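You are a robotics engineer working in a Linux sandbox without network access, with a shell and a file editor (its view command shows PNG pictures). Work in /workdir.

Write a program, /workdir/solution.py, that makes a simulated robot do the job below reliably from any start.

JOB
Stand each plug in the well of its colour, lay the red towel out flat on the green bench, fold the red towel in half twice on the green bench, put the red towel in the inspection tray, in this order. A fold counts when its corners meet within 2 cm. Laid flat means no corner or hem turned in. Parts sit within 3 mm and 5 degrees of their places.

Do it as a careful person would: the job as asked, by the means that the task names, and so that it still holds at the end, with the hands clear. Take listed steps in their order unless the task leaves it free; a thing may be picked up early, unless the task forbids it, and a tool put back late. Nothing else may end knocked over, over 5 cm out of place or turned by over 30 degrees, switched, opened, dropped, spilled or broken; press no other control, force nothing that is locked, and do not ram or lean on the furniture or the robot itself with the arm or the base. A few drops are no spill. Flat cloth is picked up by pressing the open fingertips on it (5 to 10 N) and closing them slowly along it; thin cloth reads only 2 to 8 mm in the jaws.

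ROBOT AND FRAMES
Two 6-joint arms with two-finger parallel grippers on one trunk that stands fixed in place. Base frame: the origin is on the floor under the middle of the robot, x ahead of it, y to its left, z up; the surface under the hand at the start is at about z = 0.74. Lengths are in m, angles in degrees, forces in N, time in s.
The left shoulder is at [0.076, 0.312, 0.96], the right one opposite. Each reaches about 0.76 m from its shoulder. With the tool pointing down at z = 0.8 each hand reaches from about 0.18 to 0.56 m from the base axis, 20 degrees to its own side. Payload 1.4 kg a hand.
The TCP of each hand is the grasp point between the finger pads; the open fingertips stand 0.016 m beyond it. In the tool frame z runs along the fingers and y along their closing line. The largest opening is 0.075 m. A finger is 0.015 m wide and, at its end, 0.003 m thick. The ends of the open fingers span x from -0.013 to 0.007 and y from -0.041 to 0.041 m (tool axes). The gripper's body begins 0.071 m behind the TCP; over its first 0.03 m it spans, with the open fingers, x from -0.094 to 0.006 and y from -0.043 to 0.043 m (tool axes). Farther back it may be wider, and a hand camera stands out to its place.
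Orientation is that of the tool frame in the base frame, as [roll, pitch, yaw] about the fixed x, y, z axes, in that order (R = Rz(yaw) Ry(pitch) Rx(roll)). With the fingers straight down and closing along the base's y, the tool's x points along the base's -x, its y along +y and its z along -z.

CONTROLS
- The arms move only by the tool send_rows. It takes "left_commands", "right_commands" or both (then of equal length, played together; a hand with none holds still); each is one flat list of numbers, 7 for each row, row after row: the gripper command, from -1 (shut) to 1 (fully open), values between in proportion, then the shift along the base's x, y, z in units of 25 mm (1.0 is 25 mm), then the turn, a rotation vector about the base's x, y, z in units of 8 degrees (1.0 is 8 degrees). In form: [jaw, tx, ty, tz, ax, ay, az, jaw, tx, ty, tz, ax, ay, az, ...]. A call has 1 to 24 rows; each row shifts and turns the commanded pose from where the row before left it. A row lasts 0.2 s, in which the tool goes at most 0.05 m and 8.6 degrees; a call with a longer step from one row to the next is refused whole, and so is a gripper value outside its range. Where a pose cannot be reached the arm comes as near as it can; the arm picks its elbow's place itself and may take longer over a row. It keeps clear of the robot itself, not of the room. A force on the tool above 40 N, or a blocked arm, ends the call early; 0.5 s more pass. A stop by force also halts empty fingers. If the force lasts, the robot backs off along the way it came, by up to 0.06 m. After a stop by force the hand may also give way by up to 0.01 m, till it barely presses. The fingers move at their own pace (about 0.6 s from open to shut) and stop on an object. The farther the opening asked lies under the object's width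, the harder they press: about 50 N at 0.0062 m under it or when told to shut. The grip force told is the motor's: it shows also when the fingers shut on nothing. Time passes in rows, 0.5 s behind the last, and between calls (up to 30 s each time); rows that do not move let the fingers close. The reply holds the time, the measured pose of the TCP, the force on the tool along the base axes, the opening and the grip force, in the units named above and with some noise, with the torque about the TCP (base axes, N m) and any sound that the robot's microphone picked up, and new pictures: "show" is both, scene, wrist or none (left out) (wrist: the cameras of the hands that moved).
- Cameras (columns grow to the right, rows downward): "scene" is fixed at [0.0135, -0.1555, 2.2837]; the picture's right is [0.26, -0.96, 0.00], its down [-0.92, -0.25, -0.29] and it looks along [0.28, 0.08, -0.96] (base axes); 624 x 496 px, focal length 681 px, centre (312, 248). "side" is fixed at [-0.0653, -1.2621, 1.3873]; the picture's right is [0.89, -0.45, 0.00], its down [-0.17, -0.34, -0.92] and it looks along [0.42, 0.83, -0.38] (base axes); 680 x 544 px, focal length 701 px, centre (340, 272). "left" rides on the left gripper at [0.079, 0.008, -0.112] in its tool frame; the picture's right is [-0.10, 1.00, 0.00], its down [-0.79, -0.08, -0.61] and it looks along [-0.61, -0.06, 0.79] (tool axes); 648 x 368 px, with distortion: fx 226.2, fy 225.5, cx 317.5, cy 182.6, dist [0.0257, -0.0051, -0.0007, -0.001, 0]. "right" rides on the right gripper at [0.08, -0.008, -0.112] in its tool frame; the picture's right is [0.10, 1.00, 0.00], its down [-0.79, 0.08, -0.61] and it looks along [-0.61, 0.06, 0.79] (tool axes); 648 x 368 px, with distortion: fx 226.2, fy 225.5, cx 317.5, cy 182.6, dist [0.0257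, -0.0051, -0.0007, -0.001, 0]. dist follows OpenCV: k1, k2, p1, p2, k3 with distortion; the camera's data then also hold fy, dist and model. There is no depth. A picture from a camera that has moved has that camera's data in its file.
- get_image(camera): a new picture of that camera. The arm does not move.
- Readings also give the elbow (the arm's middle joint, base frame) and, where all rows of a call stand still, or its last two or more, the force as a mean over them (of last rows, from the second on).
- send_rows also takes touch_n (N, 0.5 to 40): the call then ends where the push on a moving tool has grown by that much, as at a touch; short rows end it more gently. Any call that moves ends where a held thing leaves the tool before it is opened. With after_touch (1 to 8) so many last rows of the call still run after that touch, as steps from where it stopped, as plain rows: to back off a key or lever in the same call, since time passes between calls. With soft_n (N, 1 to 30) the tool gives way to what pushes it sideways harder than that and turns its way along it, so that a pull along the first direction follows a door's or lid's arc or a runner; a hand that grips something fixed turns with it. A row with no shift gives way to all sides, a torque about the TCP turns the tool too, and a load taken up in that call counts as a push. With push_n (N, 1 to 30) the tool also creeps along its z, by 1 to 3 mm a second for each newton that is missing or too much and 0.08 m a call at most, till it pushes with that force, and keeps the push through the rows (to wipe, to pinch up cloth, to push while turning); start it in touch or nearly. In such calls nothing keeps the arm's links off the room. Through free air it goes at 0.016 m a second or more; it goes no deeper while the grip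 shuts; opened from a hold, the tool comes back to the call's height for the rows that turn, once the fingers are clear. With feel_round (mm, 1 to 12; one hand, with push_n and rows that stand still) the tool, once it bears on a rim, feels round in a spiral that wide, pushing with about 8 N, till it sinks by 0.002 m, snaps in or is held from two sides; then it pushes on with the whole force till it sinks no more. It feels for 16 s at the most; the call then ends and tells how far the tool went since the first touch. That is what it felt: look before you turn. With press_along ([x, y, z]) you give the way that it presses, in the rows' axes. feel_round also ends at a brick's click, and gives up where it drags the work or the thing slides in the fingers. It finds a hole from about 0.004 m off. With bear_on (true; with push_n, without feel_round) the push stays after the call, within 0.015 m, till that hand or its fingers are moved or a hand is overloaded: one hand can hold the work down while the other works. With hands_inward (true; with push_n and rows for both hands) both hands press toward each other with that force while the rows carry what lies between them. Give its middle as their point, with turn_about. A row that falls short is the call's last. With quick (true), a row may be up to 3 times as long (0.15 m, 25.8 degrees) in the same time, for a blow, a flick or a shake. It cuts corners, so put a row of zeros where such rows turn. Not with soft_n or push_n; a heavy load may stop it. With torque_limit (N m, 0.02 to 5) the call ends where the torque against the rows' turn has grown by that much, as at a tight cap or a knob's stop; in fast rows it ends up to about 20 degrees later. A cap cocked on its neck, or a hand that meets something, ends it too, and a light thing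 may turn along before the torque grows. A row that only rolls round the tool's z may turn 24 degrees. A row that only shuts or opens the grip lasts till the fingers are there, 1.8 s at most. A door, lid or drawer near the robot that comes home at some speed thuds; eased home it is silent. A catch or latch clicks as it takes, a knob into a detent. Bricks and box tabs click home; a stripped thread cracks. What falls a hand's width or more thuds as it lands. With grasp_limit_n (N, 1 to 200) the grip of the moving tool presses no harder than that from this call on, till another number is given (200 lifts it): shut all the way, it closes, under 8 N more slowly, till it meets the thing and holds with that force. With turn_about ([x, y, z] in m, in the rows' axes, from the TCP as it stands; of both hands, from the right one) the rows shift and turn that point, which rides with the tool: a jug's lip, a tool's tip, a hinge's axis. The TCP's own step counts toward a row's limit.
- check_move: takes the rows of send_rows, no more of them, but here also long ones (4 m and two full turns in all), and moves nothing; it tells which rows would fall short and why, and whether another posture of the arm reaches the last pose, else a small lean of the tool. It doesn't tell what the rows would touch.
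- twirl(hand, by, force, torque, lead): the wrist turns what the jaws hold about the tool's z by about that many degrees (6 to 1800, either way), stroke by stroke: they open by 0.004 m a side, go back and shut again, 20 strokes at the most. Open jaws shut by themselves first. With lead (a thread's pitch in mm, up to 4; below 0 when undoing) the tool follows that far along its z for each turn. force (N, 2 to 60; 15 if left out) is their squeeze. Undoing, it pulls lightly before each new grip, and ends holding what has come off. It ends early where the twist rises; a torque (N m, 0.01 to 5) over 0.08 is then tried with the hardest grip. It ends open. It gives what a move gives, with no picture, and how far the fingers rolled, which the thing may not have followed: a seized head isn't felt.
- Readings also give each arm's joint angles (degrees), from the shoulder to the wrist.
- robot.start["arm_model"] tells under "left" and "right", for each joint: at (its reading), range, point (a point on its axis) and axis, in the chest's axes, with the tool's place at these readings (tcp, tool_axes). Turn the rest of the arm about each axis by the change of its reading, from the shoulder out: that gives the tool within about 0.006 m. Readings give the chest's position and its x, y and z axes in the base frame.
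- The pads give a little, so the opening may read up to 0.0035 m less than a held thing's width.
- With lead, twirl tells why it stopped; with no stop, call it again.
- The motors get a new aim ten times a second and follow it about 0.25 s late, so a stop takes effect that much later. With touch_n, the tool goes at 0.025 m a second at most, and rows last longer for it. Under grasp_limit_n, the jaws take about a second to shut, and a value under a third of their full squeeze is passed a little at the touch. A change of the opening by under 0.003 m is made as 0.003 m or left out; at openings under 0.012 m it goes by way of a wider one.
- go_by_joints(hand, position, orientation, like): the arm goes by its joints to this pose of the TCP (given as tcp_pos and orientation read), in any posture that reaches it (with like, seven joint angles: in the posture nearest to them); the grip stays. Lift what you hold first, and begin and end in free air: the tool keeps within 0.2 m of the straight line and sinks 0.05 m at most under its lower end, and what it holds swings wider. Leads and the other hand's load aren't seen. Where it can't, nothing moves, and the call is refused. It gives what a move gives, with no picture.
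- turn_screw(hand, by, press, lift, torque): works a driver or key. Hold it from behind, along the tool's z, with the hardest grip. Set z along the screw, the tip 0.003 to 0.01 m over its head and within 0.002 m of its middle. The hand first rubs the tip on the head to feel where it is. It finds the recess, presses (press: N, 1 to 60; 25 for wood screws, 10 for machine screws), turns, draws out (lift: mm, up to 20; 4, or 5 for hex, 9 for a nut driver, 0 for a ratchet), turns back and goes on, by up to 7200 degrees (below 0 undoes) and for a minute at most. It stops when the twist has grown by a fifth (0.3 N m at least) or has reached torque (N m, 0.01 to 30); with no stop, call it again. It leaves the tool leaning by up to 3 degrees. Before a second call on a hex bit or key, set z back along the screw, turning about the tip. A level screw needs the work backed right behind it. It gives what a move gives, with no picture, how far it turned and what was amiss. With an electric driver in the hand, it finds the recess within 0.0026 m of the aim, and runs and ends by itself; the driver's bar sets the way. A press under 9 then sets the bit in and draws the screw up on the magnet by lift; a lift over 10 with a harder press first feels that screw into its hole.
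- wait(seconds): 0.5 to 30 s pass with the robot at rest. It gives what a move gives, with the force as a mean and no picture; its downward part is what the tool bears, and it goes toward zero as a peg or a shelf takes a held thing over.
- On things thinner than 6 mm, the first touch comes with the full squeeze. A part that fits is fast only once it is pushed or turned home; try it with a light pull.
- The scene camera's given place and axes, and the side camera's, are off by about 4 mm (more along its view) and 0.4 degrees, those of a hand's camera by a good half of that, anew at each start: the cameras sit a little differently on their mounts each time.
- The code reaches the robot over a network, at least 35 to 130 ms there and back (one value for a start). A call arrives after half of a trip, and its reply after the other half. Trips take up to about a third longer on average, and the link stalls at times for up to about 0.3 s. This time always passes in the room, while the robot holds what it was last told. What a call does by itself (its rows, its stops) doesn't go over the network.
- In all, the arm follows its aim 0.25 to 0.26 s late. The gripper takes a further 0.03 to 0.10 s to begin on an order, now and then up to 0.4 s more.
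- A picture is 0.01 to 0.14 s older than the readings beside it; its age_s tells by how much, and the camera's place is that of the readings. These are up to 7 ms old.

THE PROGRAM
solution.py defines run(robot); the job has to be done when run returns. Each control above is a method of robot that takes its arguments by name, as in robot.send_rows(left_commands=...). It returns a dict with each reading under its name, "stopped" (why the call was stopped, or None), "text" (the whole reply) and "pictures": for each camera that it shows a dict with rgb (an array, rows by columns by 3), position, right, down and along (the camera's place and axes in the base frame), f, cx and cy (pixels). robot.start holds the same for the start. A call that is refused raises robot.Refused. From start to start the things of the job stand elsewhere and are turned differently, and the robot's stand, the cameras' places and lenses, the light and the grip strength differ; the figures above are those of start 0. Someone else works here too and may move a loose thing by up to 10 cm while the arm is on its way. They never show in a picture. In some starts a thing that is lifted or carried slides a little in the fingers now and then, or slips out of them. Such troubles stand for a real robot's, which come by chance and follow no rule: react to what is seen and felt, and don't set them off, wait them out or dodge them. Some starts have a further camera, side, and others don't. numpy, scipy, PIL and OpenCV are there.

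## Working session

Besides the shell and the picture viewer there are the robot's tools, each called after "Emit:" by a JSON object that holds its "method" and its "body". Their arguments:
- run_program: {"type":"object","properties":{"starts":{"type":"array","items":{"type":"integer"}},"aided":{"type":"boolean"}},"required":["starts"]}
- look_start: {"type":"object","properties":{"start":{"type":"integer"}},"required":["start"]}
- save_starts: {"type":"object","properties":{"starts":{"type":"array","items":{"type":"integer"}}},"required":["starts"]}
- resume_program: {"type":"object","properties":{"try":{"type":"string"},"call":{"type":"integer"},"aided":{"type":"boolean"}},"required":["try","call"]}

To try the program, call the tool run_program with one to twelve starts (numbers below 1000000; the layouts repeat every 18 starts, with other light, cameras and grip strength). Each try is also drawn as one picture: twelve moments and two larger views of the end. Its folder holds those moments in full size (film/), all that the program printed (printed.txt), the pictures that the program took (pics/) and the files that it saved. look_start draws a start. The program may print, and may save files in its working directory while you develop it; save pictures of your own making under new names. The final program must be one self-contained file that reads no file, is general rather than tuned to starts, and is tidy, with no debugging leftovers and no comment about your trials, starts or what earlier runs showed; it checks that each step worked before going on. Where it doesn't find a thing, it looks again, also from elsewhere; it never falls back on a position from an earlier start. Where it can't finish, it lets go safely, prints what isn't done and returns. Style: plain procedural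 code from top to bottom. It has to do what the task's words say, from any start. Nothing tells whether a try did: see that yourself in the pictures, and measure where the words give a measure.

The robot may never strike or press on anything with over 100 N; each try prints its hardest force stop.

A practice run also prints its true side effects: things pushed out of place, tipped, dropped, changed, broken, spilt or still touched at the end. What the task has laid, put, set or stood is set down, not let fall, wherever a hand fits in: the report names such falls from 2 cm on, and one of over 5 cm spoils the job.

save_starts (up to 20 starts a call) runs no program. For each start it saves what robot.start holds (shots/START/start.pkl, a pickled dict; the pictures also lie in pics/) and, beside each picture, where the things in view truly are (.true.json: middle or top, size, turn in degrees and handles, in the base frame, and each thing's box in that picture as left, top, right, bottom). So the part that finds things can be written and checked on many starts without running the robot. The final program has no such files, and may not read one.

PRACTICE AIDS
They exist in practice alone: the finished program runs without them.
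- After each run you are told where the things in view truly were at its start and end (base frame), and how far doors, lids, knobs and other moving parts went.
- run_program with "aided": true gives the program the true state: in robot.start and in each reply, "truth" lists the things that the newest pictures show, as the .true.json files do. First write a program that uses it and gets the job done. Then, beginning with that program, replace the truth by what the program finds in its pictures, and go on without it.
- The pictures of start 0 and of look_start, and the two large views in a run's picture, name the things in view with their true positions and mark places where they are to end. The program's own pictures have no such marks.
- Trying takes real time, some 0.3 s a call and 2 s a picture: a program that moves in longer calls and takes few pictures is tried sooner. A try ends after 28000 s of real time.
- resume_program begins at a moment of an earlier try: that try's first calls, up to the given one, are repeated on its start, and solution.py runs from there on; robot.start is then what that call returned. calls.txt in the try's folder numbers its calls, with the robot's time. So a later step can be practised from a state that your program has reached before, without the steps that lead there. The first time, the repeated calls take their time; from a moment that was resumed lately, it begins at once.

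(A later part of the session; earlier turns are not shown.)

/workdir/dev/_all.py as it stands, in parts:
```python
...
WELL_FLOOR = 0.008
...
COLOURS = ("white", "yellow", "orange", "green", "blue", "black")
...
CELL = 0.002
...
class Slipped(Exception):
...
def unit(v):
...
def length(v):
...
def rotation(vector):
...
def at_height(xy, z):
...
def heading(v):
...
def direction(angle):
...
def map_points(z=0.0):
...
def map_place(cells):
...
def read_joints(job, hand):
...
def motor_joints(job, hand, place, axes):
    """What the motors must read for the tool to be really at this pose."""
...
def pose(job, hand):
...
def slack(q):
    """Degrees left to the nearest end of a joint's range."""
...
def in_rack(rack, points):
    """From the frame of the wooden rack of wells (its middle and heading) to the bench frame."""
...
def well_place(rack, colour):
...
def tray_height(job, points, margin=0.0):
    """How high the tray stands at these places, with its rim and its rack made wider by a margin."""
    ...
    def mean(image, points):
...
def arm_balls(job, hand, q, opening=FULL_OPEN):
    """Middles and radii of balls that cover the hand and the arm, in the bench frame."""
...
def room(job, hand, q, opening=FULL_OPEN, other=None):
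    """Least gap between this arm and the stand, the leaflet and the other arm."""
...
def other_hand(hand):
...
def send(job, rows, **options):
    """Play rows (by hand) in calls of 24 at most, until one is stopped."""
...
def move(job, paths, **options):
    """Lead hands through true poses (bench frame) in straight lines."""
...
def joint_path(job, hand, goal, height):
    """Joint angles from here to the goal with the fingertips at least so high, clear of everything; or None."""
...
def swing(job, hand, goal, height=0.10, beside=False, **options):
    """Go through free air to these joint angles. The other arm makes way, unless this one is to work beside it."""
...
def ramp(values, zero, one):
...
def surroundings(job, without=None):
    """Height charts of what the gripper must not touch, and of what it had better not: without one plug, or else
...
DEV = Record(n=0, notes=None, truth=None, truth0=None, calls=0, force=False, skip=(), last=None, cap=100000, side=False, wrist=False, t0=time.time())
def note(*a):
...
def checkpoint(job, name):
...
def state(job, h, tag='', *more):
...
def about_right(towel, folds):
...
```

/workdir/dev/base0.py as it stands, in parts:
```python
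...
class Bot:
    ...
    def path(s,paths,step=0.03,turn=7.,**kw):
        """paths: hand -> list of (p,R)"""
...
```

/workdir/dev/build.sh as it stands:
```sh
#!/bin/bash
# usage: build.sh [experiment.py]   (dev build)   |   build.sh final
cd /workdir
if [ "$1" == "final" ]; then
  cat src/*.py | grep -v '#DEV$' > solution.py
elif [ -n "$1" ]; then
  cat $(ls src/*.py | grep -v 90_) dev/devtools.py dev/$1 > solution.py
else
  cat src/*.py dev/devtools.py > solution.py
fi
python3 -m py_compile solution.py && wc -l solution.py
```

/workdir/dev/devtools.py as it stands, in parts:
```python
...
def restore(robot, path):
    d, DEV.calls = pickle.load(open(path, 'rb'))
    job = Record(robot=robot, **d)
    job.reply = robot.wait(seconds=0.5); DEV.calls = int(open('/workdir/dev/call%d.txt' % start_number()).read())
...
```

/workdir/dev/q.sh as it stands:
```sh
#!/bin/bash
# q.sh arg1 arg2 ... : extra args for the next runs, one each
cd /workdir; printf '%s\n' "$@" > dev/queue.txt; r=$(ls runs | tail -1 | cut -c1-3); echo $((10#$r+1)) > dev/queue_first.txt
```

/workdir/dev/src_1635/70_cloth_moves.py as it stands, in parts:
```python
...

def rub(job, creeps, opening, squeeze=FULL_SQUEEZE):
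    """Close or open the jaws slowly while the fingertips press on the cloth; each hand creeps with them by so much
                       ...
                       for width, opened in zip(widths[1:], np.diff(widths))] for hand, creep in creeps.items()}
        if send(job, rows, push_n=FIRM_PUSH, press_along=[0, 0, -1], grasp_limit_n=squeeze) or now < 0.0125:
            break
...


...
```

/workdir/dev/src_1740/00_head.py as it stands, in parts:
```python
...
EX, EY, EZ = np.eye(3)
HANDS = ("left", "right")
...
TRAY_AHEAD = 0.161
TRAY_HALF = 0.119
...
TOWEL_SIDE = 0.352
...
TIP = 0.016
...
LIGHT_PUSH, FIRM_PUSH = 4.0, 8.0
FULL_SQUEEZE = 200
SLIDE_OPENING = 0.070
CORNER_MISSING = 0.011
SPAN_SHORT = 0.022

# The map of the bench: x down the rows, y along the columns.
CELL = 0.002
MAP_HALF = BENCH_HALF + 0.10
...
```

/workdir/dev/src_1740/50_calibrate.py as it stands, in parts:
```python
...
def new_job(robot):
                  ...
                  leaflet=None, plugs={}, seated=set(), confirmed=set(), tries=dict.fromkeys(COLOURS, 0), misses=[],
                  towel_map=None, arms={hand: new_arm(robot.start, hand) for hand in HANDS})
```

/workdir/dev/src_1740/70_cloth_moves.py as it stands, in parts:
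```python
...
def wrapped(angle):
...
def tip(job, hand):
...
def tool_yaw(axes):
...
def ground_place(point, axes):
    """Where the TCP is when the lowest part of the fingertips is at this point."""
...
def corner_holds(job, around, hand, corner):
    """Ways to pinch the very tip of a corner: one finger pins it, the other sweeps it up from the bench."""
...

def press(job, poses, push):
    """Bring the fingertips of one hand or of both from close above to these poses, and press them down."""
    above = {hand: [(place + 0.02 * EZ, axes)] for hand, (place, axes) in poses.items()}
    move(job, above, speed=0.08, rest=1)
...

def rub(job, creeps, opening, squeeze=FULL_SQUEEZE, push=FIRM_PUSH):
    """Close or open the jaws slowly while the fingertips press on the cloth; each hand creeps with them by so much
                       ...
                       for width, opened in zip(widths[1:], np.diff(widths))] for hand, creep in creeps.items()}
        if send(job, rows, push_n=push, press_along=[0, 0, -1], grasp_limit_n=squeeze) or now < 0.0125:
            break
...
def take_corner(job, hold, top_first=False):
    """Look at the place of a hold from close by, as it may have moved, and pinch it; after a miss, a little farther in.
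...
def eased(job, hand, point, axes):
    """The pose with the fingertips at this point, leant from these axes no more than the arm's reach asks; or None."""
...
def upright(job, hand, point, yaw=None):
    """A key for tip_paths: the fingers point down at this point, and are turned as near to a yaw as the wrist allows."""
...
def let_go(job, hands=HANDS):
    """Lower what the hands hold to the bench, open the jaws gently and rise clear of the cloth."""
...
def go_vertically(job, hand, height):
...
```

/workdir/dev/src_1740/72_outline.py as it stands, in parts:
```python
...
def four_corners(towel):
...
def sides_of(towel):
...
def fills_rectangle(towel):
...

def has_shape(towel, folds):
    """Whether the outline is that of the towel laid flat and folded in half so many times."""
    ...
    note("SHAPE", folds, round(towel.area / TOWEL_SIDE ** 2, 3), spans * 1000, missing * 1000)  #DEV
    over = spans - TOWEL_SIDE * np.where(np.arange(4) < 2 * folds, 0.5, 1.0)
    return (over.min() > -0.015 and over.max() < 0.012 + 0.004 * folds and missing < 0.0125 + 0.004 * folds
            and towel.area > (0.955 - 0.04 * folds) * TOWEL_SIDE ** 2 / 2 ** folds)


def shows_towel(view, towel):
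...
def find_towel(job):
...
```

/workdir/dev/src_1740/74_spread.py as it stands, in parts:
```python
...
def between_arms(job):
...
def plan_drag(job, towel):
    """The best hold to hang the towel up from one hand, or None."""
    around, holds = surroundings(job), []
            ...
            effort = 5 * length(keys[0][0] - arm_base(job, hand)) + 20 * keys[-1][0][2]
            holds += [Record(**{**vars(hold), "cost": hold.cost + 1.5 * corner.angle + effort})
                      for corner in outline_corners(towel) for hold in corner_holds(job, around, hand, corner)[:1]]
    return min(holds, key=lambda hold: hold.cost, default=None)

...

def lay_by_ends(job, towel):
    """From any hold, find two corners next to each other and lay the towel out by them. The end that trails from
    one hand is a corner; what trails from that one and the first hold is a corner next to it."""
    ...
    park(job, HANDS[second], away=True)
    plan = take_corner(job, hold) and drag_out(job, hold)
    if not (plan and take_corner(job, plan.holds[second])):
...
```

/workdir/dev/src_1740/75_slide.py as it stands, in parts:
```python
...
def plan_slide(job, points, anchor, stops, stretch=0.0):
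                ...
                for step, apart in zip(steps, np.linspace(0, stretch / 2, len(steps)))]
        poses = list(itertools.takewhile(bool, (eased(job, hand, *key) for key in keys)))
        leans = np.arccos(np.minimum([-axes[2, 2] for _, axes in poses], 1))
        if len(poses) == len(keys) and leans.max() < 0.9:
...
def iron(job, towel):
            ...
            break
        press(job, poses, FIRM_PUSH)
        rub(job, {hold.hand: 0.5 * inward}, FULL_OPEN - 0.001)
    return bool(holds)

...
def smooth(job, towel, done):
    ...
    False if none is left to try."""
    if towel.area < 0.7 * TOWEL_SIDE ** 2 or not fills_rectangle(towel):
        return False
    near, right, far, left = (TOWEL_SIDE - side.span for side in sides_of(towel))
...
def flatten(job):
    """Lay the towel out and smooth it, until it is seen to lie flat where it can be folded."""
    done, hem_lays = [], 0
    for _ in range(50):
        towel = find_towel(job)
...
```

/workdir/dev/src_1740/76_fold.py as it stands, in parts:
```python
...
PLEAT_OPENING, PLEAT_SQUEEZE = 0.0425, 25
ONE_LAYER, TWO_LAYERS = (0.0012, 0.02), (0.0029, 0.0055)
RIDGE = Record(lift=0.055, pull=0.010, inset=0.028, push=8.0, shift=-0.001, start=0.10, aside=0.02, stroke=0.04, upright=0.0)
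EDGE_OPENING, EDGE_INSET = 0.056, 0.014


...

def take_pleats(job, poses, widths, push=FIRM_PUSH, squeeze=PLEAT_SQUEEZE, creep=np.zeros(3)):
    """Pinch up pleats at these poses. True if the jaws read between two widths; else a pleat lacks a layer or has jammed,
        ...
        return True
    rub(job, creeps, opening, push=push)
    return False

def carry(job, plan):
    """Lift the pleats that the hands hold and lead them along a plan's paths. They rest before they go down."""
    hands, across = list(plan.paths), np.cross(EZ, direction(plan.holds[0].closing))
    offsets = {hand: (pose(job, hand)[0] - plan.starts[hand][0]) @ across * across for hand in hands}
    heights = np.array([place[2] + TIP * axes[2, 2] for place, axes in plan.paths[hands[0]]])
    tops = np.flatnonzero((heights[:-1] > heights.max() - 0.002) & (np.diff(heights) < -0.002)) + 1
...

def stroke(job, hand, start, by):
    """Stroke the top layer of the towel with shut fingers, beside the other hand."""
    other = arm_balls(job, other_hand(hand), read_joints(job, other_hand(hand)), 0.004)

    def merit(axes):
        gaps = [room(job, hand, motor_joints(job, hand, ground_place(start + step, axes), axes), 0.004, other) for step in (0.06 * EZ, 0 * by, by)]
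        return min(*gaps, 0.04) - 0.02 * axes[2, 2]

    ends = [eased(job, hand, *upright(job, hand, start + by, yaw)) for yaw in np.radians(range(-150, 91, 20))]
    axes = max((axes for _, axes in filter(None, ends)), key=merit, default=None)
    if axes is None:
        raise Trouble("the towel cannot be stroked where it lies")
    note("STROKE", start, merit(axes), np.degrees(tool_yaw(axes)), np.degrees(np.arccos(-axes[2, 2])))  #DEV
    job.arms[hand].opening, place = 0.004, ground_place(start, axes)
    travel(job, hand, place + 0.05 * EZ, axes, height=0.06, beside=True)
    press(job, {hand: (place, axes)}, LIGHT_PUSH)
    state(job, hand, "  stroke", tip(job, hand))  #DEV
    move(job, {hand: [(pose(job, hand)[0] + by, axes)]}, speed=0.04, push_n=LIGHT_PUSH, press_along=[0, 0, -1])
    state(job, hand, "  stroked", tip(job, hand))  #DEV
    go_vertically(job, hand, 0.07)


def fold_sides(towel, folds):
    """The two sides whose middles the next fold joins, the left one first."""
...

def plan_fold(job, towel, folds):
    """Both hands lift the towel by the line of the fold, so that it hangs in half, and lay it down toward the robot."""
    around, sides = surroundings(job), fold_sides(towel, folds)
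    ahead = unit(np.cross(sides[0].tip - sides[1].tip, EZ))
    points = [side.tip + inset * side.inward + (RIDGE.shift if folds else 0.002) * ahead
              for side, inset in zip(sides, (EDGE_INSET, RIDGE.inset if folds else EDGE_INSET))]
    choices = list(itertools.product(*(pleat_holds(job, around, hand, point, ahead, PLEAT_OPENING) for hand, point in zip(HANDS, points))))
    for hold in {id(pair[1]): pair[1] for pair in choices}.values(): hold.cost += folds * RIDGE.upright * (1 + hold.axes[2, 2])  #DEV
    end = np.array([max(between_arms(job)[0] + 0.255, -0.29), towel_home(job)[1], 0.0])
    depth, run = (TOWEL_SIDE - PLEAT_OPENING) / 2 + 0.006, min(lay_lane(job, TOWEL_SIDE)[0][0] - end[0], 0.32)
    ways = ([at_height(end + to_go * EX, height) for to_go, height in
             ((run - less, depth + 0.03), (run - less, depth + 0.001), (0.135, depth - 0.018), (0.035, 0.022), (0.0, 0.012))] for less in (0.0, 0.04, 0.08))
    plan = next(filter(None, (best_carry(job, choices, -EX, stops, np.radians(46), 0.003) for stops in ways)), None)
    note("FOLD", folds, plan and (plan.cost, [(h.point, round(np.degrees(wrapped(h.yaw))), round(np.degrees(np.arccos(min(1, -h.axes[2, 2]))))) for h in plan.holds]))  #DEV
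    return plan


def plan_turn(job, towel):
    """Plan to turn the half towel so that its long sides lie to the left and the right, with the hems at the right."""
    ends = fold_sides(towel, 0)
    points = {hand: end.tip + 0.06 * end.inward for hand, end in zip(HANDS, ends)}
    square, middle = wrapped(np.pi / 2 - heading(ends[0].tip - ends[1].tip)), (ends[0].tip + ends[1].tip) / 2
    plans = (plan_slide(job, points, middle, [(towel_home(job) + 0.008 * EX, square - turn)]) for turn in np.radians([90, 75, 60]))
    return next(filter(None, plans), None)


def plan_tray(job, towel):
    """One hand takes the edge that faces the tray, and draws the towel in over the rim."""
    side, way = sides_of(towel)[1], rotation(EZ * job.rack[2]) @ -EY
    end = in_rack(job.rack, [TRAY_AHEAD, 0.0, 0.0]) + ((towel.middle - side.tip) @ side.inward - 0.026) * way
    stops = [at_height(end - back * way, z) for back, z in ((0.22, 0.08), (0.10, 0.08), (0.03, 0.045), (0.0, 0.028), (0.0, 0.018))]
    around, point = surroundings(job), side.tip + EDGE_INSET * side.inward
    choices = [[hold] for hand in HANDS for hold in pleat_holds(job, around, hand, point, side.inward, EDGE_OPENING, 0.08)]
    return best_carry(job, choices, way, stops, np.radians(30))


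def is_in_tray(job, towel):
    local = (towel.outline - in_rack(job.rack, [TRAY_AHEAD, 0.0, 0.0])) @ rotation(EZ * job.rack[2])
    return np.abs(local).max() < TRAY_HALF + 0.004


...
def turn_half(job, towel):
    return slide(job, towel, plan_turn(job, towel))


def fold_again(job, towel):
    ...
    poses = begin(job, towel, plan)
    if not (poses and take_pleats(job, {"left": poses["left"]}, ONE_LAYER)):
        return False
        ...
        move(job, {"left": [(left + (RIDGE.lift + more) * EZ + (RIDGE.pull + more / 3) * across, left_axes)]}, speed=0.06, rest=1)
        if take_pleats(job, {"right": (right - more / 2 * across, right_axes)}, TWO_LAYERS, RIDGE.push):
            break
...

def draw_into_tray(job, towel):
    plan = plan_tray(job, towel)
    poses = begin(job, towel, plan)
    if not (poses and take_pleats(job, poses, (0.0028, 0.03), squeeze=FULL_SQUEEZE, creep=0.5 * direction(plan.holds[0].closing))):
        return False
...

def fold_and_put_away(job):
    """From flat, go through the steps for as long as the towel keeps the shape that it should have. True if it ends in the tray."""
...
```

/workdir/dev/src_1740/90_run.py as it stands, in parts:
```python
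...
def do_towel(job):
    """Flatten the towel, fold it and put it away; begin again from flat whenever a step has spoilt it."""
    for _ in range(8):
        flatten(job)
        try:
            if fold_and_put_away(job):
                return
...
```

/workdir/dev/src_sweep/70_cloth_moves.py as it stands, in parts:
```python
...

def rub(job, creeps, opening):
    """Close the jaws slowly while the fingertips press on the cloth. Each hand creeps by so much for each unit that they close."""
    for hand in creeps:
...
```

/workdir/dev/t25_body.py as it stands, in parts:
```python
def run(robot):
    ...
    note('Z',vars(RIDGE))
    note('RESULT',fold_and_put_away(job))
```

```bash
cd /workdir && python3 - <<'EOF'
import re
def sub(path, old, new, count=1):
    s = open(path).read()
    assert s.count(old) >= 1, (path, old)
    open(path, 'w').write(s.replace(old, new) if count == 0 else s.replace(old, new, count))
F = 'src/76_fold.py'
sub(F, '''RIDGE = Record(lift=0.055, pull=0.010, inset=0.028, push=8.0, shift=-0.001, start=0.10, aside=0.02, stroke=0.04, upright=0.0)
EDGE_OPENING, EDGE_INSET = 0.056, 0.014
''', '''RIDGE = Record(lift=0.07, pull=0.015, inset=0.026, shift=-0.001, start=0.10, aside=0.02, stroke=0.055, spread=0.75)
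EDGE = Record(opening=0.056, inset=0.014, lift=0.08, short=0.026, squeeze=FULL_SQUEEZE)
PLEAT_INSET = 0.014
''')
sub(F, '''def take_pleats(job, poses, widths, push=FIRM_PUSH, squeeze=PLEAT_SQUEEZE, creep=np.zeros(3)):''', '''def take_pleats(job, poses, widths, squeeze=PLEAT_SQUEEZE, creep=np.zeros(3)):''')
sub(F, '''    press(job, poses, push)
    rub(job, creeps, 0.0, squeeze, push)
''', '''    press(job, poses, FIRM_PUSH)
    rub(job, creeps, 0.0, squeeze)
''')
sub(F, '''    rub(job, creeps, opening, push=push)
''', '''    rub(job, creeps, opening)
''')
sub('src/70_cloth_moves.py', 'def rub(job, creeps, opening, squeeze=FULL_SQUEEZE, push=FIRM_PUSH):', 'def rub(job, creeps, opening, squeeze=FULL_SQUEEZE):')
sub('src/70_cloth_moves.py', 'if send(job, rows, push_n=push, press_along=[0, 0, -1], grasp_limit_n=squeeze)', 'if send(job, rows, push_n=FIRM_PUSH, press_along=[0, 0, -1], grasp_limit_n=squeeze)')
sub(F, '''    """Lift the pleats that the hands hold and lead them along a plan's paths. They rest before they go down."""
''', '''    """Lift the pleats that the hands hold and lead them along a plan's paths, about as far apart as they were taken.
    They rest before they go down."""
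''')
sub(F, '''    heights = np.array([place[2] + TIP''', '''    line = tip(job, hands[0]) - tip(job, hands[-1])
    offsets[hands[0]] += RIDGE.spread * (length(line) - length(line[:2])) * unit(at_height(line, 0.0))
    heights = np.array([place[2] + TIP''')
s = open(F).read()
a, b = s.index('def stroke('), s.index('def fold_sides(')
s = s[:a] + '''def stroke(job, hand, start, by):
    """Stroke the top layer of the towel with shut fingers, if the other hand leaves room for that."""
    here, other = read_joints(job, hand), arm_balls(job, other_hand(hand), read_joints(job, other_hand(hand)), 0.004)
    ways = []
    for _, axes in filter(None, (eased(job, hand, *upright(job, hand, start + by, yaw)) for yaw in np.radians(range(-150, 91, 20)))):
        joints = [motor_joints(job, hand, ground_place(start + step, axes), axes) for step in (0.06 * EZ, 0 * by, by)]
        gap = min(room(job, hand, q, 0.004, other) for q in joints)
        if gap > 0.008 and min(slack(q) for q in joints) > 4 and joint_path(job, hand, joints[0], 0.06):
            ways.append(Record(cost=0.02 * axes[2, 2] - min(gap, 0.04) + 0.003 * np.abs(joints[0] - here).max(), axes=axes, above=joints[0]))
    note("STROKE", start, [(round(w.cost, 4), round(np.degrees(tool_yaw(w.axes))), round(np.degrees(np.arccos(min(1, -w.axes[2, 2]))))) for w in sorted(ways, key=lambda w: w.cost)[:3]])  #DEV
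    if not ways:
        return
    way = min(ways, key=lambda way: way.cost)
    job.arms[hand].opening = 0.004
    swing(job, hand, way.above, 0.06, beside=True)
    press(job, {hand: (ground_place(start, way.axes), way.axes)}, LIGHT_PUSH)
    state(job, hand, "  stroke", tip(job, hand))  #DEV
    move(job, {hand: [(pose(job, hand)[0] + by, way.axes)]}, speed=0.04, push_n=LIGHT_PUSH, press_along=[0, 0, -1])
    state(job, hand, "  stroked", tip(job, hand))  #DEV
    go_vertically(job, hand, 0.07)


''' + s[b:]
a, b = s.index('def plan_fold('), s.index('def is_in_tray(')
s = s[:a] + '''def plan_fold(job, towel, folds):
    """Both hands lift the towel by the line of the fold, so that it hangs in half, and lay it down toward the robot.
    Where two hems lie on each other, the fingers must lean well over, or the pleat jams between them."""
    around, sides = surroundings(job), fold_sides(towel, folds)
    ahead = unit(np.cross(sides[0].tip - sides[1].tip, EZ))
    points = [side.tip + inset * side.inward + (RIDGE.shift if folds else 0.002) * ahead
              for side, inset in zip(sides, (PLEAT_INSET, RIDGE.inset if folds else PLEAT_INSET))]
    lefts, rights = (pleat_holds(job, around, hand, point, ahead, PLEAT_OPENING) for hand, point in zip(HANDS, points))
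    for hold in rights:
        hold.cost += 40 * folds * ramp(-hold.axes[2, 2], 0.8, 1.0)
    choices, (far, near) = list(itertools.product(lefts, rights)), lay_lane(job, TOWEL_SIDE / 2 ** folds)
    end = np.array([max(between_arms(job)[0] + 0.255, -0.29), near[1], 0.0])
    depth, run = (TOWEL_SIDE - PLEAT_OPENING) / 2 + 0.006, min(far[0] - end[0], 0.32)
    ways = ([at_height(end + to_go * EX, height) for to_go, height in
             ((run - less, depth + 0.03), (run - less, depth + 0.001), (0.135, depth - 0.018), (0.035, 0.022), (0.0, 0.012))] for less in (0.0, 0.04, 0.08))
    plan = next(filter(None, (best_carry(job, choices, -EX, stops, np.radians(46), 0.003) for stops in ways)), None)
    note("FOLD", folds, plan and (plan.cost, [(h.point, round(np.degrees(wrapped(h.yaw))), round(np.degrees(np.arccos(min(1, -h.axes[2, 2]))))) for h in plan.holds]))  #DEV
    return plan


def plan_half_turn(job, towel):
    """Plan to turn the half towel so that its long sides lie to the left and the right, with the hems at the right."""
    ends = fold_sides(towel, 0)
    points = {hand: end.tip + 0.06 * end.inward for hand, end in zip(HANDS, ends)}
    square, middle = wrapped(np.pi / 2 - heading(ends[0].tip - ends[1].tip)), (ends[0].tip + ends[1].tip) / 2
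    wide = towel_home(job) + 0.008 * EX
    narrow = np.array([wide[0], lay_lane(job, TOWEL_SIDE / 2)[1][1], 0.0])
    plans = (plan_slide(job, points, middle, [(wide, square - np.pi / 4), (home, square - turn)])
             for turn in np.radians([92, 75, 60]) for home in (narrow, wide))
    return next(filter(None, plans), None)


def tray_way(job):
    """The middle of the tray, and the way from the towel's part of the bench into it."""
    return in_rack(job.rack, [TRAY_AHEAD, 0.0, 0.0]), rotation(EZ * job.rack[2]) @ -EY


def plan_quarter_turn(job, towel):
    """Plan for one hand to bring the folded towel beside the tray, with its last fold facing the tray."""
    middle, way = tray_way(job)
    stop = middle - (TRAY_HALF + 0.16) * way, wrapped(heading(-way) - heading(sides_of(towel)[0].inward))
    plans = (plan_slide(job, {hand: towel.middle}, towel.middle, [stop]) for hand in HANDS)
    return min(filter(None, plans), key=lambda plan: plan.cost, default=None)


def plan_tray(job, towel):
    """One hand takes the edge that faces the tray, and draws the towel in over the rim."""
    side, (middle, way) = sides_of(towel)[1], tray_way(job)
    end = middle + ((towel.middle - side.tip) @ side.inward - EDGE.short) * way
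    stops = [at_height(end - back * way, z) for back, z in ((0.22, EDGE.lift), (0.10, EDGE.lift), (0.03, 0.045), (0.0, 0.028), (0.0, 0.018))]
    around, point = surroundings(job), side.tip + EDGE.inset * side.inward
    choices = [[hold] for hand in HANDS for hold in pleat_holds(job, around, hand, point, side.inward, EDGE.opening, 0.08)]
    return best_carry(job, choices, way, stops, np.radians(30))


''' + s[b:]
open(F, 'w').write(s)
sub(F, '''    local = (towel.outline - in_rack(job.rack, [TRAY_AHEAD, 0.0, 0.0])) @ rotation(EZ * job.rack[2])''', '''    local = (towel.outline - tray_way(job)[0]) @ rotation(EZ * job.rack[2])''')
sub(F, '''    return slide(job, towel, plan_turn(job, towel))
''', '''    return slide(job, towel, plan_half_turn(job, towel))
''')
sub(F, '''take_pleats(job, {"left": poses["left"]}, ONE_LAYER)''', '''take_pleats(job, {"left": poses["left"]}, TWO_LAYERS)''')
sub(F, '''TWO_LAYERS, RIDGE.push):''', '''TWO_LAYERS):''')
sub(F, '''(0.0029, 0.0055)''', '''(0.0027, 0.0060)''')
sub(F, '''def draw_into_tray(job, towel):''', '''def turn_quarter(job, towel):
    return slide(job, towel, plan_quarter_turn(job, towel))


def draw_into_tray(job, towel):''')
sub(F, 'squeeze=FULL_SQUEEZE, creep=0.5', 'EDGE.squeeze, creep=0.5')
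s = open(F).read()
a = s.index('def fold_and_put_away(')
s = s[:a] + '''def fold_and_put_away(job, allowance):
    """From flat, go through the steps for as long as the towel keeps the shape that it should have. True if it ends in the tray.
    The side on which its free corners lie is kept, in case it has to be opened again."""
    for folds, step, free in ((0, fold_once, -0.8), (1, turn_half, -0.8), (1, fold_again, -0.8), (2, turn_quarter, 0.8), (2, draw_into_tray, 0.8)):
        if step.__name__ in DEV.skip: continue  #DEV
        for _ in range(4):
            towel = find_towel(job)
            checkpoint(job, step.__name__)  #DEV
            if folds and not has_shape(towel, folds, allowance + (step is draw_into_tray)):
                if not (DEV.force and folds == 2 and about_right(towel, folds)):  #DEV
                    return False  #DEV
                note("FORCED")  #DEV
                if False:  #DEV
                 return False
            job.free_side = direction(free)
            done = step(job, towel)
            let_go(job)
            if done:
                break
        else:
            return False
    towel = find_towel(job)
    checkpoint(job, "end")  #DEV
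    note("IN TRAY", is_in_tray(job, towel), (towel.middle - in_rack(job.rack, [TRAY_AHEAD, 0.0, 0.0])) * 1000)  #DEV
    has_shape(towel, 2, 1)  #DEV
    return is_in_tray(job, towel) and fills_rectangle(towel) and towel.area > 0.8 * TOWEL_SIDE ** 2 / 4
'''
s = s.replace('''            if folds and not has_shape(towel, folds, allowance + (step is draw_into_tray)):
                if not (DEV.force and folds == 2 and about_right(towel, folds)):  #DEV
                    return False  #DEV
                note("FORCED")  #DEV
                if False:  #DEV
                 return False
''', '''            if DEV.force and folds == 2 and not has_shape(towel, folds, 1) and about_right(towel, folds): note("FORCED"); allowance = 10  #DEV
            if folds and not has_shape(towel, folds, allowance + (step is draw_into_tray)):
                return False
''')
open(F, 'w').write(s)

O = 'src/72_outline.py'
sub(O, 'def has_shape(towel, folds):', 'def has_shape(towel, folds, allowance):')
sub(O, '''    over = spans - TOWEL_SIDE * np.where(np.arange(4) < 2 * folds, 0.5, 1.0)
    return (over.min() > -0.015 and over.max() < 0.012 + 0.004 * folds and missing < 0.0125 + 0.004 * folds
            and towel.area > (0.955 - 0.04 * folds) * TOWEL_SIDE ** 2 / 2 ** folds)
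''', '''    over = spans - TOWEL_SIDE * np.where(np.arange(4) < 2 * folds, 0.5, 1.0)
    faults = (-over.min() / 0.016, over.max() / FOLD_OVERSIZE[folds], missing / FOLD_MISSING[folds],
              (1 - towel.area * 2 ** folds / TOWEL_SIDE ** 2) / (0.045 + 0.04 * folds))
    return max(faults) < allowance
''')
sub('src/00_head.py', 'SPAN_SHORT = 0.022\n', 'SPAN_SHORT = 0.022\nFOLD_OVERSIZE = {1: 0.016, 2: 0.008}\nFOLD_MISSING = {1: 0.0165, 2: 0.0125}\n')
sub('src/50_calibrate.py', 'towel_map=None, arms=', 'towel_map=None, free_side=np.zeros(3), arms=')

S = 'src/75_slide.py'
sub(S, '''        poses = list(itertools.takewhile(bool, (eased(job, hand, *key) for key in keys)))
''', '''        if tray_height(job, np.array([point for point, _ in keys]), SLIDE_OPENING / 2 + 0.01).any():
            return None
        poses = list(itertools.takewhile(bool, (eased(job, hand, *key) for key in keys)))
''')
sub(S, '''    if towel.area < 0.7 * TOWEL_SIDE ** 2 or not fills_rectangle(towel):
''', '''    if towel.area < 0.7 * TOWEL_SIDE ** 2 or not fills_rectangle(towel) or min(corner.missing for corner in four_corners(towel)) < -0.035:
''')
sub(S, '''    done, hem_lays = [], 0
''', '''    done, hem_lays, drags = [], 0, 0
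''')
sub(S, '''                    lay_by_ends(job, towel)
''', '''                    drags += 1
                    lay_by_ends(job, towel, top_first=job.free_side.any() or drags % 3 == 0)
            job.free_side = np.zeros(3)
''')
P = 'src/74_spread.py'
sub(P, '''            holds += [Record(**{**vars(hold), "cost": hold.cost + 1.5 * corner.angle + effort})
                      for corner in outline_corners(towel) for hold in corner_holds(job, around, hand, corner)[:1]]
''', '''            holds += [Record(**{**vars(hold), "cost": hold.cost + 1.5 * corner.angle + effort + 12 * corner.inward @ job.free_side})
                      for corner in outline_corners(towel) for hold in corner_holds(job, around, hand, corner)[:1]]
''')
sub(P, '''    """The best hold to hang the towel up from one hand, or None."""''', '''    """The best hold to hang the towel up from one hand, or None. A folded towel is taken where its free corners lie."""''')
sub(P, 'def lay_by_ends(job, towel):', 'def lay_by_ends(job, towel, top_first):')
sub(P, 'plan = take_corner(job, hold) and drag_out(job, hold)', 'plan = take_corner(job, hold, top_first) and drag_out(job, hold)')
R = 'src/90_run.py'
sub(R, '''    """Flatten the towel, fold it and put it away; begin again from flat whenever a step has spoilt it."""
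    for _ in range(8):
''', '''    """Flatten the towel, fold it and put it away; begin again from flat whenever a step has spoilt it.
    The last attempts allow for more."""
    for allowance in FOLD_ALLOWANCES:
''')
sub(R, 'if fold_and_put_away(job):', 'if fold_and_put_away(job, allowance):')
sub('src/00_head.py', 'FOLD_OVERSIZE =', 'FOLD_ALLOWANCES = (1.0, 1.0, 1.0, 1.0, 1.25, 1.5, 2.0, 3.0)\nFOLD_OVERSIZE =')
EOF
grep -n "def is_flat" -A6 src/72_outline.py | head -3; cat dev/towel_exp.py | head -40; dev/build.sh final && python3 dev/u6.py
```

```text
112:def is_flat(towel, allowance=1.0):
113-    """Whether the outline is the whole square: no corner is missing, and no ridge draws two corners together."""
114-    note("FLAT", round(towel.area / TOWEL_SIDE ** 2, 3), fills_rectangle(towel) and (np.array([c.missing for c in four_corners(towel)]) * 1000, np.array([p.short for p in corner_pairs(towel)]) * 100))  #DEV
def look(job,tag,wrist=False):
    view=look_at_bench(job); C=towel_truth(job,tag); side_shot(job); view.mask=job.towel_map
    job.towel_map=job.towel_map&False
    return C,view
def resume(robot):
    lines=[l for l in open('/workdir/dev/resume.txt') if l.split()]
    queue=[l for l in open('/workdir/dev/queue.txt').read().split('\n') if l.strip()]
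    spec=[l.split() for l in lines if l.split()[0].endswith('start%d'%start_number())][-1]
    k=int(os.path.basename(os.getcwd()).split('_')[0])-int(open('/workdir/dev/queue_first.txt').read())
    return restore(Spy(robot),'/workdir/runs/%s/state_%s.pkl'%(spec[0],spec[1])),spec[2:]+([queue[k]] if 0<=k<len(queue) else [])
2547 solution.py
undefined set()
unused []
```

```bash
cd /workdir && sed -i 's/    job = Record(robot=robot, \*\*d)/    job = Record(robot=robot, **{"free_side": np.zeros(3), **d})/' dev/devtools.py && sed -i 's/fold_and_put_away(job))/fold_and_put_away(job,1.0))/; s/^    DEV.skip=.*/    DEV.skip=["fold_once","turn_half"]; DEV.force=True/' dev/t25_body.py && head -20 dev/lib.py | cut -c1-200; ls runs/064_start*/state_cal.pkl runs/112_start*/state_cal.pkl | wc -l; ls runs/*/state_cal.pkl | sed 's/.*start\([0-9]*\).*/\1/' | awk '{print $1%18}' | sort -n | uniq | tr '\n' ' '
cat > dev/v1.py <<'EOF'
import sys; sys.path.insert(0,'/workdir/dev')
from lib import *
import time, lib
def rect(middle, sx, sy, yaw=0.0):
    P = map_points(); L = (at_height(P,0.0) - at_height(middle,0.0)) @ rotation(EZ*yaw)
    covered = (np.abs(L[...,0])<sx/2)&(np.abs(L[...,1])<sy/2)
    points = at_height(map_place(np.argwhere(covered)), 0.0)
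    border = cv2.findContours(covered.astype(np.uint8), cv2.RETR_EXTERNAL, cv2.CHAIN_APPROX_NONE)[0][0][:, 0, ::-1]
    return Record(covered=covered, points=points, outline=at_height(map_place(border), 0.0), middle=points.mean(0), area=len(points) * CELL ** 2)
def jobs():
    seen={}
    for f in sorted(glob.glob('/workdir/runs/*/state_cal.pkl')):
        seen[int(f.split('start')[1].split('/')[0])%18]=f
    for L in sorted(seen):
        d,_=pickle.load(open(seen[L],'rb')); job=Record(**{'free_side':np.zeros(3),**d})
        job.seated=set(COLOURS); job.plugs={c: Record(foot=well_place(job.rack, c) + WELL_FLOOR * EZ, up=EZ) for c in COLOURS}
        yield L,job
lean=lambda a: round(np.degrees(np.arccos(min(1,-a[2,2]))))
def last_tip(plan,hand): p,a=plan.paths[hand][-1]; return p+TIP*a[:,2]
if __name__=='__main__':
  want=[int(a) for a in sys.argv[1:]]
  for L,job in jobs():
    if want and L not in want: continue
    t=time.time(); out=['L%d'%L]
    home=towel_home(job); p=plan_fold(job,rect(home,.352,.352),0)
    if not p: print(out,'no fold 1'); continue
    e=(last_tip(p,'left')+last_tip(p,'right'))/2
    half=rect(e+0.07*EX,.176,.354); p=plan_half_turn(job,half)
    if not p: print(out,'no half turn'); continue
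    m=(last_tip(p,'left')+last_tip(p,'right'))/2; yaw=heading(last_tip(p,'left')-last_tip(p,'right')); out+=['turn %.1f'%p.cost,m[:2].round(3),round(np.degrees(yaw))]
    p=plan_fold(job,rect(m,.354,.176,yaw+0.04),1)
    if not p: print(out,'no fold 2'); continue
    e=(last_tip(p,'left')+last_tip(p,'right'))/2; out+=['fold %.1f'%p.cost,[lean(h.axes) for h in p.holds],e[:2].round(3)]
    p=plan_quarter_turn(job,rect(e+0.065*EX,.178,.174))
    if not p: print(out,'no quarter turn'); continue
    hand=next(iter(p.paths)); m=last_tip(p,hand); out+=['q %.1f'%p.cost,hand,lean(p.paths[hand][0][1]),lean(p.paths[hand][-1][1]),m[:2].round(3)]
    p=plan_tray(job,rect(m,.174,.178,-0.05))
    if not p: print(out,'no tray'); continue
    out+=['tray %.1f'%p.cost,p.holds[0].hand,lean(p.holds[0].axes),round(np.degrees(wrapped(p.holds[0].yaw)))]
    print(*out,'%.0fs'%(time.time()-t),flush=True)
EOF
dev/build.sh; (python3 dev/v1.py 0 1 2 3 4 5 6 7 8 | grep -v '^\[' | cut -c1-220) & (python3 dev/v1.py 9 10 11 12 13 14 15 16 17 | grep -v '^\[[0-9]' | cut -c1-220); wait
```

```text
import glob, os
_src=''.join(open(f).read() for f in sorted(glob.glob('/workdir/src/*.py')))+open('/workdir/dev/devtools.py').read()
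open('/workdir/dev/_all.py','w').write(_src)
from _all import *
import _all, json
np.set_printoptions(suppress=True,linewidth=200,precision=3)
def load_view(path):
    d=pickle.load(open(path,'rb')); v=Record(**d); v.raw=cv2.imdecode(v.png,1); v.rgb=v.raw[...,::-1].astype(np.float32); add_colours(v); v.hidden=cv2.imdecode(v.hid,0).astype(np.float32) if 'hid' in 
def sheet(ims,cols,path='/workdir/dev/a.png',scale=1):
    h=max(i.shape[0] for i in ims); w=max(i.shape[1] for i in ims); rows=-(-len(ims)//cols)
    out=np.zeros((rows*h,cols*w,3),np.uint8)
    for k,i in enumerate(ims):
        i=np.clip(i,0,255).astype(np.uint8); i=i if i.ndim==3 else cv2.cvtColor(i,cv2.COLOR_GRAY2BGR)
        out[k//cols*h:k//cols*h+i.shape[0],k%cols*w:k%cols*w+i.shape[1]]=i
    cv2.imwrite(path,out if scale==1 else cv2.resize(out,None,fx=scale,fy=scale,interpolation=cv2.INTER_AREA if scale<1 else cv2.INTER_CUBIC))
def dots(im,uv,col=(255,0,255),r=1):
    for u in np.reshape(uv,(-1,2)):
        if np.all(np.abs(u)<5000): cv2.circle(im,(int(round(u[0])),int(round(u[1]))),r,col,-1)
class FakeRobot:
    def __init__(s,pics): s.pics=pics
24
0 1 2 3 4 5 6 7 8 9 10 11 12 13 14 15 16 17 2682 solution.pyTraceback (most recent call last):
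  File "/workdir/dev/v1.py", line 25, in <module>
    home=towel_home(job); p=plan_fold(job,rect(home,.352,.352),0)
                            ~~~~~~~~~^^^^^^^^^^^^^^^^^^^^^^^^^^^^
  File "/workdir/dev/_all.py", line 2414, in plan_fold
    around, sides = surroundings(job), fold_sides(towel, folds)
                    ~~~~~~~~~~~~^^^^^
  File "/workdir/dev/_all.py", line 1164, in surroundings
    towel = np.minimum(2.5 * CELL * ndimage.distance_transform_edt(job.towel_map) + 0.015, 0.07) * job.towel_map * bool(without)
            ~~~~~~~~~~~~~~~~~~~~~~~~~~~~~~~~~~~~~~~~~~~~~~~~~~~~~~~~~~~~~~~~~~~~~~~~~~~~~~~~~~~~~^~~~~~~~~~~~~~~
TypeError: unsupported operand type(s) for *: 'float' and 'NoneType'
Traceback (most recent call last):
  File "/workdir/dev/v1.py", line 25, in <module>
    home=towel_home(job); p=plan_fold(job,rect(home,.352,.352),0)
                            ~~~~~~~~~^^^^^^^^^^^^^^^^^^^^^^^^^^^^
  File "/workdir/dev/_all.py", line 2414, in plan_fold
    around, sides = surroundings(job), fold_sides(towel, folds)
                    ~~~~~~~~~~~~^^^^^
  File "/workdir/dev/_all.py", line 1164, in surroundings
    towel = np.minimum(2.5 * CELL * ndimage.distance_transform_edt(job.towel_map) + 0.015, 0.07) * job.towel_map * bool(without)
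            ~~~~~~~~~~~~~~~~~~~~~~~~~~~~~~~~~~~~~~~~~~~~~~~~~~~~~~~~~~~~~~~~~~~~~~~~~~~~~~~~~~~~~^~~~~~~~~~~~~~~
TypeError: unsupported operand type(s) for *: 'float' and 'NoneType'
```

```bash
cd /workdir && sed -i "s/        job.seated=set(COLOURS);/        job.towel_map=np.zeros(map_points().shape[:2],bool); job.seated=set(COLOURS);/" dev/v1.py; (python3 dev/v1.py 0 1 2 3 4 5 6 7 8 2>&1| grep -v '^\[[0-9]' | cut -c1-220) & (sleep 1; python3 dev/v1.py 9 10 11 12 13 14 15 16 17 2>&1 | grep -v '^\[[0-9]' | cut -c1-220); wait
```

```text
L0 turn 1.7 [-0.147  0.027] -2 fold 10.7 [38, 38] [-0.232  0.027] q 0.0 right 0 0 [-0.102 -0.01 ] tray 0.2 right 5 -3 2s
L1 turn 1.9 [-0.147  0.039] -2 fold 8.9 [30, 38] [-0.228  0.039] q 0.0 right 0 0 [-0.1   -0.009] tray 0.1 right 5 -3 2s
L2 turn 2.3 [-0.147  0.134] -2 fold 7.7 [22, 38] [-0.236  0.134] q 0.0 right 0 0 [-0.101 -0.01 ] tray 0.6 right 13 -3 2s
L3 turn 2.0 [-0.147  0.025] -2 fold 8.9 [30, 38] [-0.239  0.025] q 0.3 right 0 4 [-0.1   -0.009] tray 0.1 right 5 -3 2s
L4 turn 1.5 [-0.147  0.176] 15 fold 8.9 [30, 38] [-0.281  0.176] q 0.0 right 0 0 [-0.101 -0.009] tray 6.7 right 46 -3 2s
L5 turn 4.0 [-0.147  0.173] -2 fold 8.3 [22, 38] [-0.282  0.173] q 0.0 right 0 0 [-0.101 -0.009] tray 6.7 right 46 -3 2s
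L6 turn 1.7 [-0.117  0.081] -2 fold 7.5 [22, 38] [-0.179  0.081] q 0.0 right 0 0 [-0.101 -0.01 ] tray 0.1 right 5 -3 2s
L7 turn 4.3 [-0.147 -0.029] -2 fold 9.0 [30, 38] [-0.273 -0.029] q 0.0 left 0 0 [-0.102 -0.012] tray 3.4 right 30 -3 2s
L8 turn 4.1 [-0.147  0.079] -2 fold 7.6 [22, 38] [-0.288  0.079] q 0.3 right 0 4 [-0.102 -0.009] tray 0.6 right 13 -3 2s
L9 turn 3.1 [-0.147 -0.021] -2 fold 8.9 [30, 38] [-0.287 -0.021] q 1.1 left 0 8 [-0.102 -0.011] tray 0.7 right 13 -3 2s
L10 turn 2.6 [-0.147  0.063] -2 fold 10.8 [38, 38] [-0.29  -0.014] q 1.1 left 0 8 [-0.101 -0.008] tray 0.7 right 13 -3 2s
L11 turn 3.5 [-0.147  0.029] -2 fold 7.6 [22, 38] [-0.281  0.029] q 0.6 right 0 8 [-0.101 -0.008] tray 0.7 right 13 -3 2s
L12 turn 4.0 [-0.147  0.074] -2 fold 7.5 [22, 38] [-0.282  0.074] q 0.3 right 0 4 [-0.101 -0.01 ] tray 0.6 right 13 -3 2s
L13 turn 2.0 [-0.147  0.03 ] -2 fold 10.7 [38, 38] [-0.232  0.03 ] q 0.0 right 0 0 [-0.101 -0.008] tray 0.2 right 5 -3 2s
L14 turn 3.9 [-0.147 -0.026] -2 fold 11.8 [30, 46] [-0.23  -0.026] q 0.0 left 0 0 [-0.1  -0.01] tray 3.4 right 30 -3 2s
['L15'] no fold 1
L16 turn 3.6 [-0.147  0.088] -2 fold 8.9 [30, 38] [-0.281  0.088] q 0.3 right 0 4 [-0.101 -0.01 ] tray 0.6 right 13 -3 2s
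L17 turn 2.6 [-0.147  0.134] 15 fold 13.4 [22, 38] [-0.29   0.134] q 0.6 right 4 8 [-0.101 -0.009] tray 6.8 right 46 -3 2s
```

```bash
cd /workdir && sed -i 's/for turn in np.radians(\[92, 75, 60\])/for turn in np.radians([92, 86, 80, 72, 60])/' src/76_fold.py && dev/go.sh t25_body.py 082_start41 h 234 "" && dev/q.sh ""
```

```text
2649 solution.py
resume 082_start41 call 234
```

Emit:
{"method": "resume_program", "body": {"try": "082_start41", "call": 234, "aided": true}}

```text
start 41: the program ran to its end; ended at 576 s after 84 calls; force stops 0; side effects: kt white on the floor; kt yellow on the floor; kt orange on the floor; kt green on the floor; kt blue on the floor; kt black on the floor; picture: runs/113_start41/film.png
truly, at the start (base frame, m): white setting plug middle [0.359, 0.187, 0.768], turned -33.0 degrees; yellow setting plug middle [0.316, 0.2, 0.768], turned -112.0 degrees; orange setting plug middle [0.542, 0.149, 0.768], turned 27.0 degrees; green setting plug middle [0.463, 0.13, 0.768], turned -95.0 degrees; blue setting plug middle [0.477, 0.247, 0.768], turned -91.0 degrees; black setting plug middle [0.356, 0.131, 0.768], turned -125.0 degrees; red towel middle [0.462, -0.087, 0.76], its own corners [[0.484, -0.096, 0.741], [0.523, -0.2, 0.755], [0.392, -0.033, 0.741], [0.467, 0.024, 0.741]], 21% lying open; green bench top [0.598, -0.18, 0.74], turned -90.0 degrees; inspection tray top [0.497, -0.47, 0.744], turned -90.0 degrees; inspection tray middle [0.458, -0.47, 0.752], turned -90.0 degrees
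truly, at the end (base frame, m): yellow setting plug middle [0.302, 0.302, 0.01], turned 57.0 degrees; red towel middle [0.505, -0.474, 0.75], its own corners [[0.596, -0.398, 0.753], [0.604, -0.421, 0.746], [0.593, -0.391, 0.748], [0.593, -0.391, 0.75]], 25% lying open; green bench top [0.598, -0.18, 0.74], turned -90.0 degrees; inspection tray top [0.497, -0.47, 0.744], turned -90.0 degrees; inspection tray middle [0.458, -0.47, 0.752], turned -90.0 degrees
```

```bash
cd /workdir; grep -v "wrong\|find_rack\|drift" runs/113_start41/notes.txt | cut -c1-200; cat dev/u7.py | head -30
```

```text
[235] Z {'lift': 0.07, 'pull': 0.015, 'inset': 0.026, 'shift': -0.001, 'start': 0.1, 'aside': 0.02, 'stroke': 0.055, 'spread': 0.75}
[236] TOWEL look [ 0.031  0.093  0.001  0.029  0.088  0.001 -0.323  0.088  0.001 -0.318  0.086  0.001] open 0.5 top 0.01 gaps [  5. 354. 349. 352. 347.   5.]
[237] CHECKPOINT fold_again call 237 clock 428.4
[237] SHAPE 1 0.496 [172.111 175.144 350.744 357.987] 5.4771
[237] FOLD 1 (np.float64(9.025495988115592), [(array([-0.146,  0.249,  0.   ]), -90, 30), (array([-0.147,  0.115,  0.   ]), 90, 38)])
[240] view left agree 63 surprise 0.2 [-0.039 -0.117  0.104] [ 0.145 -0.038  0.01 ]
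[243] view right agree 79 surprise 1.4 [-0.421 -0.143  0.248] [-0.298  0.138  0.03 ]
[250] pinched left [-0.144  0.246  0.018] F [0.9, 1.0, 9.6] w 0.0034 26.4  [-0.144  0.238  0.004]
[251] TOWEL pleat [ 0.032  0.101  0.001  0.03   0.096  0.001 -0.322  0.1    0.001 -0.317  0.098  0.001] open 0.49 top 0.021 gaps [  5. 354. 349. 352. 347.   5.]
[257] pinched right [-0.14   0.118  0.018] F [-1.1, -1.0, 8.6] w 0.0034 25.2  [-0.14   0.129  0.006]
[258] TOWEL pleat [ 0.004  0.116  0.002 -0.012  0.109  0.001 -0.289  0.104  0.001 -0.284  0.103  0.001] open 0.39 top 0.075 gaps [ 17. 293. 288. 277. 272.   5.]
[260]   carried left [0.03  0.246 0.199] F [1.2, -2.0, 0.0] w 0.0034 27.2  [0.04  0.238 0.189] -38.0469
[260]   carried right [0.025 0.105 0.189] F [-3.4, -0.1, -0.1] w 0.0034 24.7  [0.034 0.114 0.18 ] -34.8811
[261] TOWEL carried [0.07  0.089 0.028 0.072 0.073 0.063 0.042 0.092 0.015 0.067 0.096 0.022] open 0.07 top 0.199 gaps [39. 31. 10. 60. 47. 26.]
[263]   carried left [-0.283  0.242  0.025] F [-0.3, 0.8, -1.1] w 0.0034 26.9  [-0.274  0.235  0.014] -34.7459
[263]   carried right [-0.279  0.116  0.027] F [1.4, -0.7, -1.2] w 0.0034 25.3  [-0.271  0.125  0.016] -29.3336
[264] TOWEL carried [-0.127  0.075  0.014 -0.164  0.062  0.002 -0.123  0.079  0.006 -0.122  0.078  0.008] open 0.25 top 0.034 gaps [41. 10.  8. 45. 45.  2.]
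[266] STROKE [-0.171  0.105  0.004] [(np.float64(-0.0539), -68, 24), (np.float64(-0.052), -49, 24), (np.float64(-0.0509), 68, 16)]
[273]   stroke left [-0.173  0.103  0.021] F [0.2, -0.1, 7.4] w 0.004 0.1  [-0.168  0.099  0.006]
[274]   stroked left [-0.133  0.103  0.021] F [-8.8, 3.2, 5.0] w 0.0043 1.6  [-0.129  0.099  0.006]
[283] TOWEL look [-0.121  0.074  0.009 -0.151  0.062  0.001 -0.119  0.076  0.004 -0.117  0.077  0.006] open 0.27 top 0.022 gaps [33.  6.  6. 35. 37.  3.]
[284] CHECKPOINT turn_quarter call 284 clock 512.6
[284] SHAPE 2 0.25 [165.056 173.943 181.269 188.847] 13.1348
[284] FORCED
[284] SHAPE 2 0.25 [165.056 173.943 181.269 188.847] 13.1348
[287] view right agree 27 surprise 0.4 [-0.105 -0.068 -0.184] [-0.041 -0.132  0.072]
[291] slide 0.0 {'right': np.float64(0.003318545125105446)}
[293] slid right [-0.103 -0.008  0.019] F [0.0, 2.7, 6.4] w 0.0694 0.1 
[296] TOWEL look [-0.014  0.073  0.008 -0.001  0.045  0.001 -0.017  0.075  0.004 -0.018  0.078  0.006] open 0.27 top 0.021 gaps [32.  5.  7. 34. 37.  4.]
[297] CHECKPOINT draw_into_tray call 297 clock 541.8
[297] SHAPE 2 0.254 [168.3   175.036 179.67  192.425] 13.9868
[297] FORCED
[297] SHAPE 2 0.254 [168.3   175.036 179.67  192.425] 13.9868
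[300] view right agree 51 surprise 0.1 [ 0.088 -0.045 -0.317] [ 0.004 -0.008 -0.018]
[307] pinched right [-0.113 -0.06   0.018] F [1.0, -2.9, 11.5] w 0.0056 34.5  [-0.113 -0.059  0.002]
[308] TOWEL pleat [-0.014  0.071  0.008 -0.002  0.043  0.001 -0.017  0.072  0.004 -0.018  0.075  0.005] open 0.24 top 0.042 gaps [31.  5.  6. 33. 36.  3.]
[310]   carried right [-0.104 -0.256  0.084] F [2.4, -2.1, -0.5] w 0.0043 56.7  [-0.101 -0.247  0.071] -30.4132
[311] TOWEL carried [-0.007 -0.124  0.008  0.005 -0.149  0.017 -0.009 -0.123  0.002 -0.01  -0.121  0.003] open 0.22 top 0.089 gaps [29.  6.  7. 33. 35.  2.]
[312]   carried right [-0.108 -0.358  0.038] F [-0.1, 0.3, 0.7] w 0.004 56.9  [-0.102 -0.352  0.024] -22.264
[313] TOWEL carried [-0.002 -0.219  0.015  0.006 -0.241  0.007 -0.005 -0.211  0.008 -0.005 -0.211  0.01 ] open 0.24 top 0.05 gaps [25. 11. 10. 32. 32.  2.]
[317] TOWEL look [-0.002 -0.218  0.013  0.006 -0.241  0.006 -0.005 -0.211  0.008 -0.005 -0.211  0.01 ] open 0.25 top 0.042 gaps [25.  9.  8. 32. 32.  2.]
[318] CHECKPOINT end call 318 clock 575.4
[318] IN TRAY True [ 7.988 -2.757  0.   ]
[318] SHAPE 2 0.254 [162.155 175.772 180.727 197.574] 18.3629
[318] RESULT True
import sys; sys.path.insert(0,'/workdir/dev')
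from lib import *
import re
def crop(run,call,centre=None,half=0.13,size=300):
    vs=[(f,pickle.load(open(f,'rb'))['calls']) for f in sorted(glob.glob('/workdir/runs/%s/v/*_scene.pkl'%run))]
    f=min(vs,key=lambda v:abs(v[1]-call))[0]; v=load_view(f); t=towel_in(v); c=t.middle
    s=np.linspace(half,-half,size); P=np.stack([c[0]+s[:,None]+0*s,c[1]+s[None]+0*s[:,None],np.full((size,size),0.008)],-1)
    uv=project(v,P).astype(np.float32); im=cv2.remap(v.raw,uv[...,0],uv[...,1],cv2.INTER_CUBIC)
    im=np.clip(im*(150/np.median(im[size//2-20:size//2+20,size//2-20:size//2+20,2])),0,255).astype(np.uint8)
    tt=[x for x in v.truth if x['name']=='red towel']
    if tt:
        job=Record(frame=v.frame,origin=v.origin); DEV.truth0=v.truth0; C=to_bench(job,tt[-1]['own_corners'])
        for k,p in enumerate(C):
            q=on_plane(v,project(v,p)[None],0.008)[0]; cv2.circle(im,(int((c[1]+half-q[1])/2/half*size),int((c[0]+half-q[0])/2/half*size)),2,[(255,255,0),(0,255,255),(255,0,255),(255,255,255)][k],-1)
    cv2.putText(im,'%s %d'%(run[9:],v.calls),(3,14),0,0.5,(255,255,255),1); return im
if __name__=='__main__':
    ims=[]
    for a in sys.argv[2:]:
        r,c=a.split(':'); ims.append(crop(r if "_" in r else "112_start"+r,int(c),half=float(os.environ.get("H",0.13))))
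    sheet(ims,int(sys.argv[1]))
```

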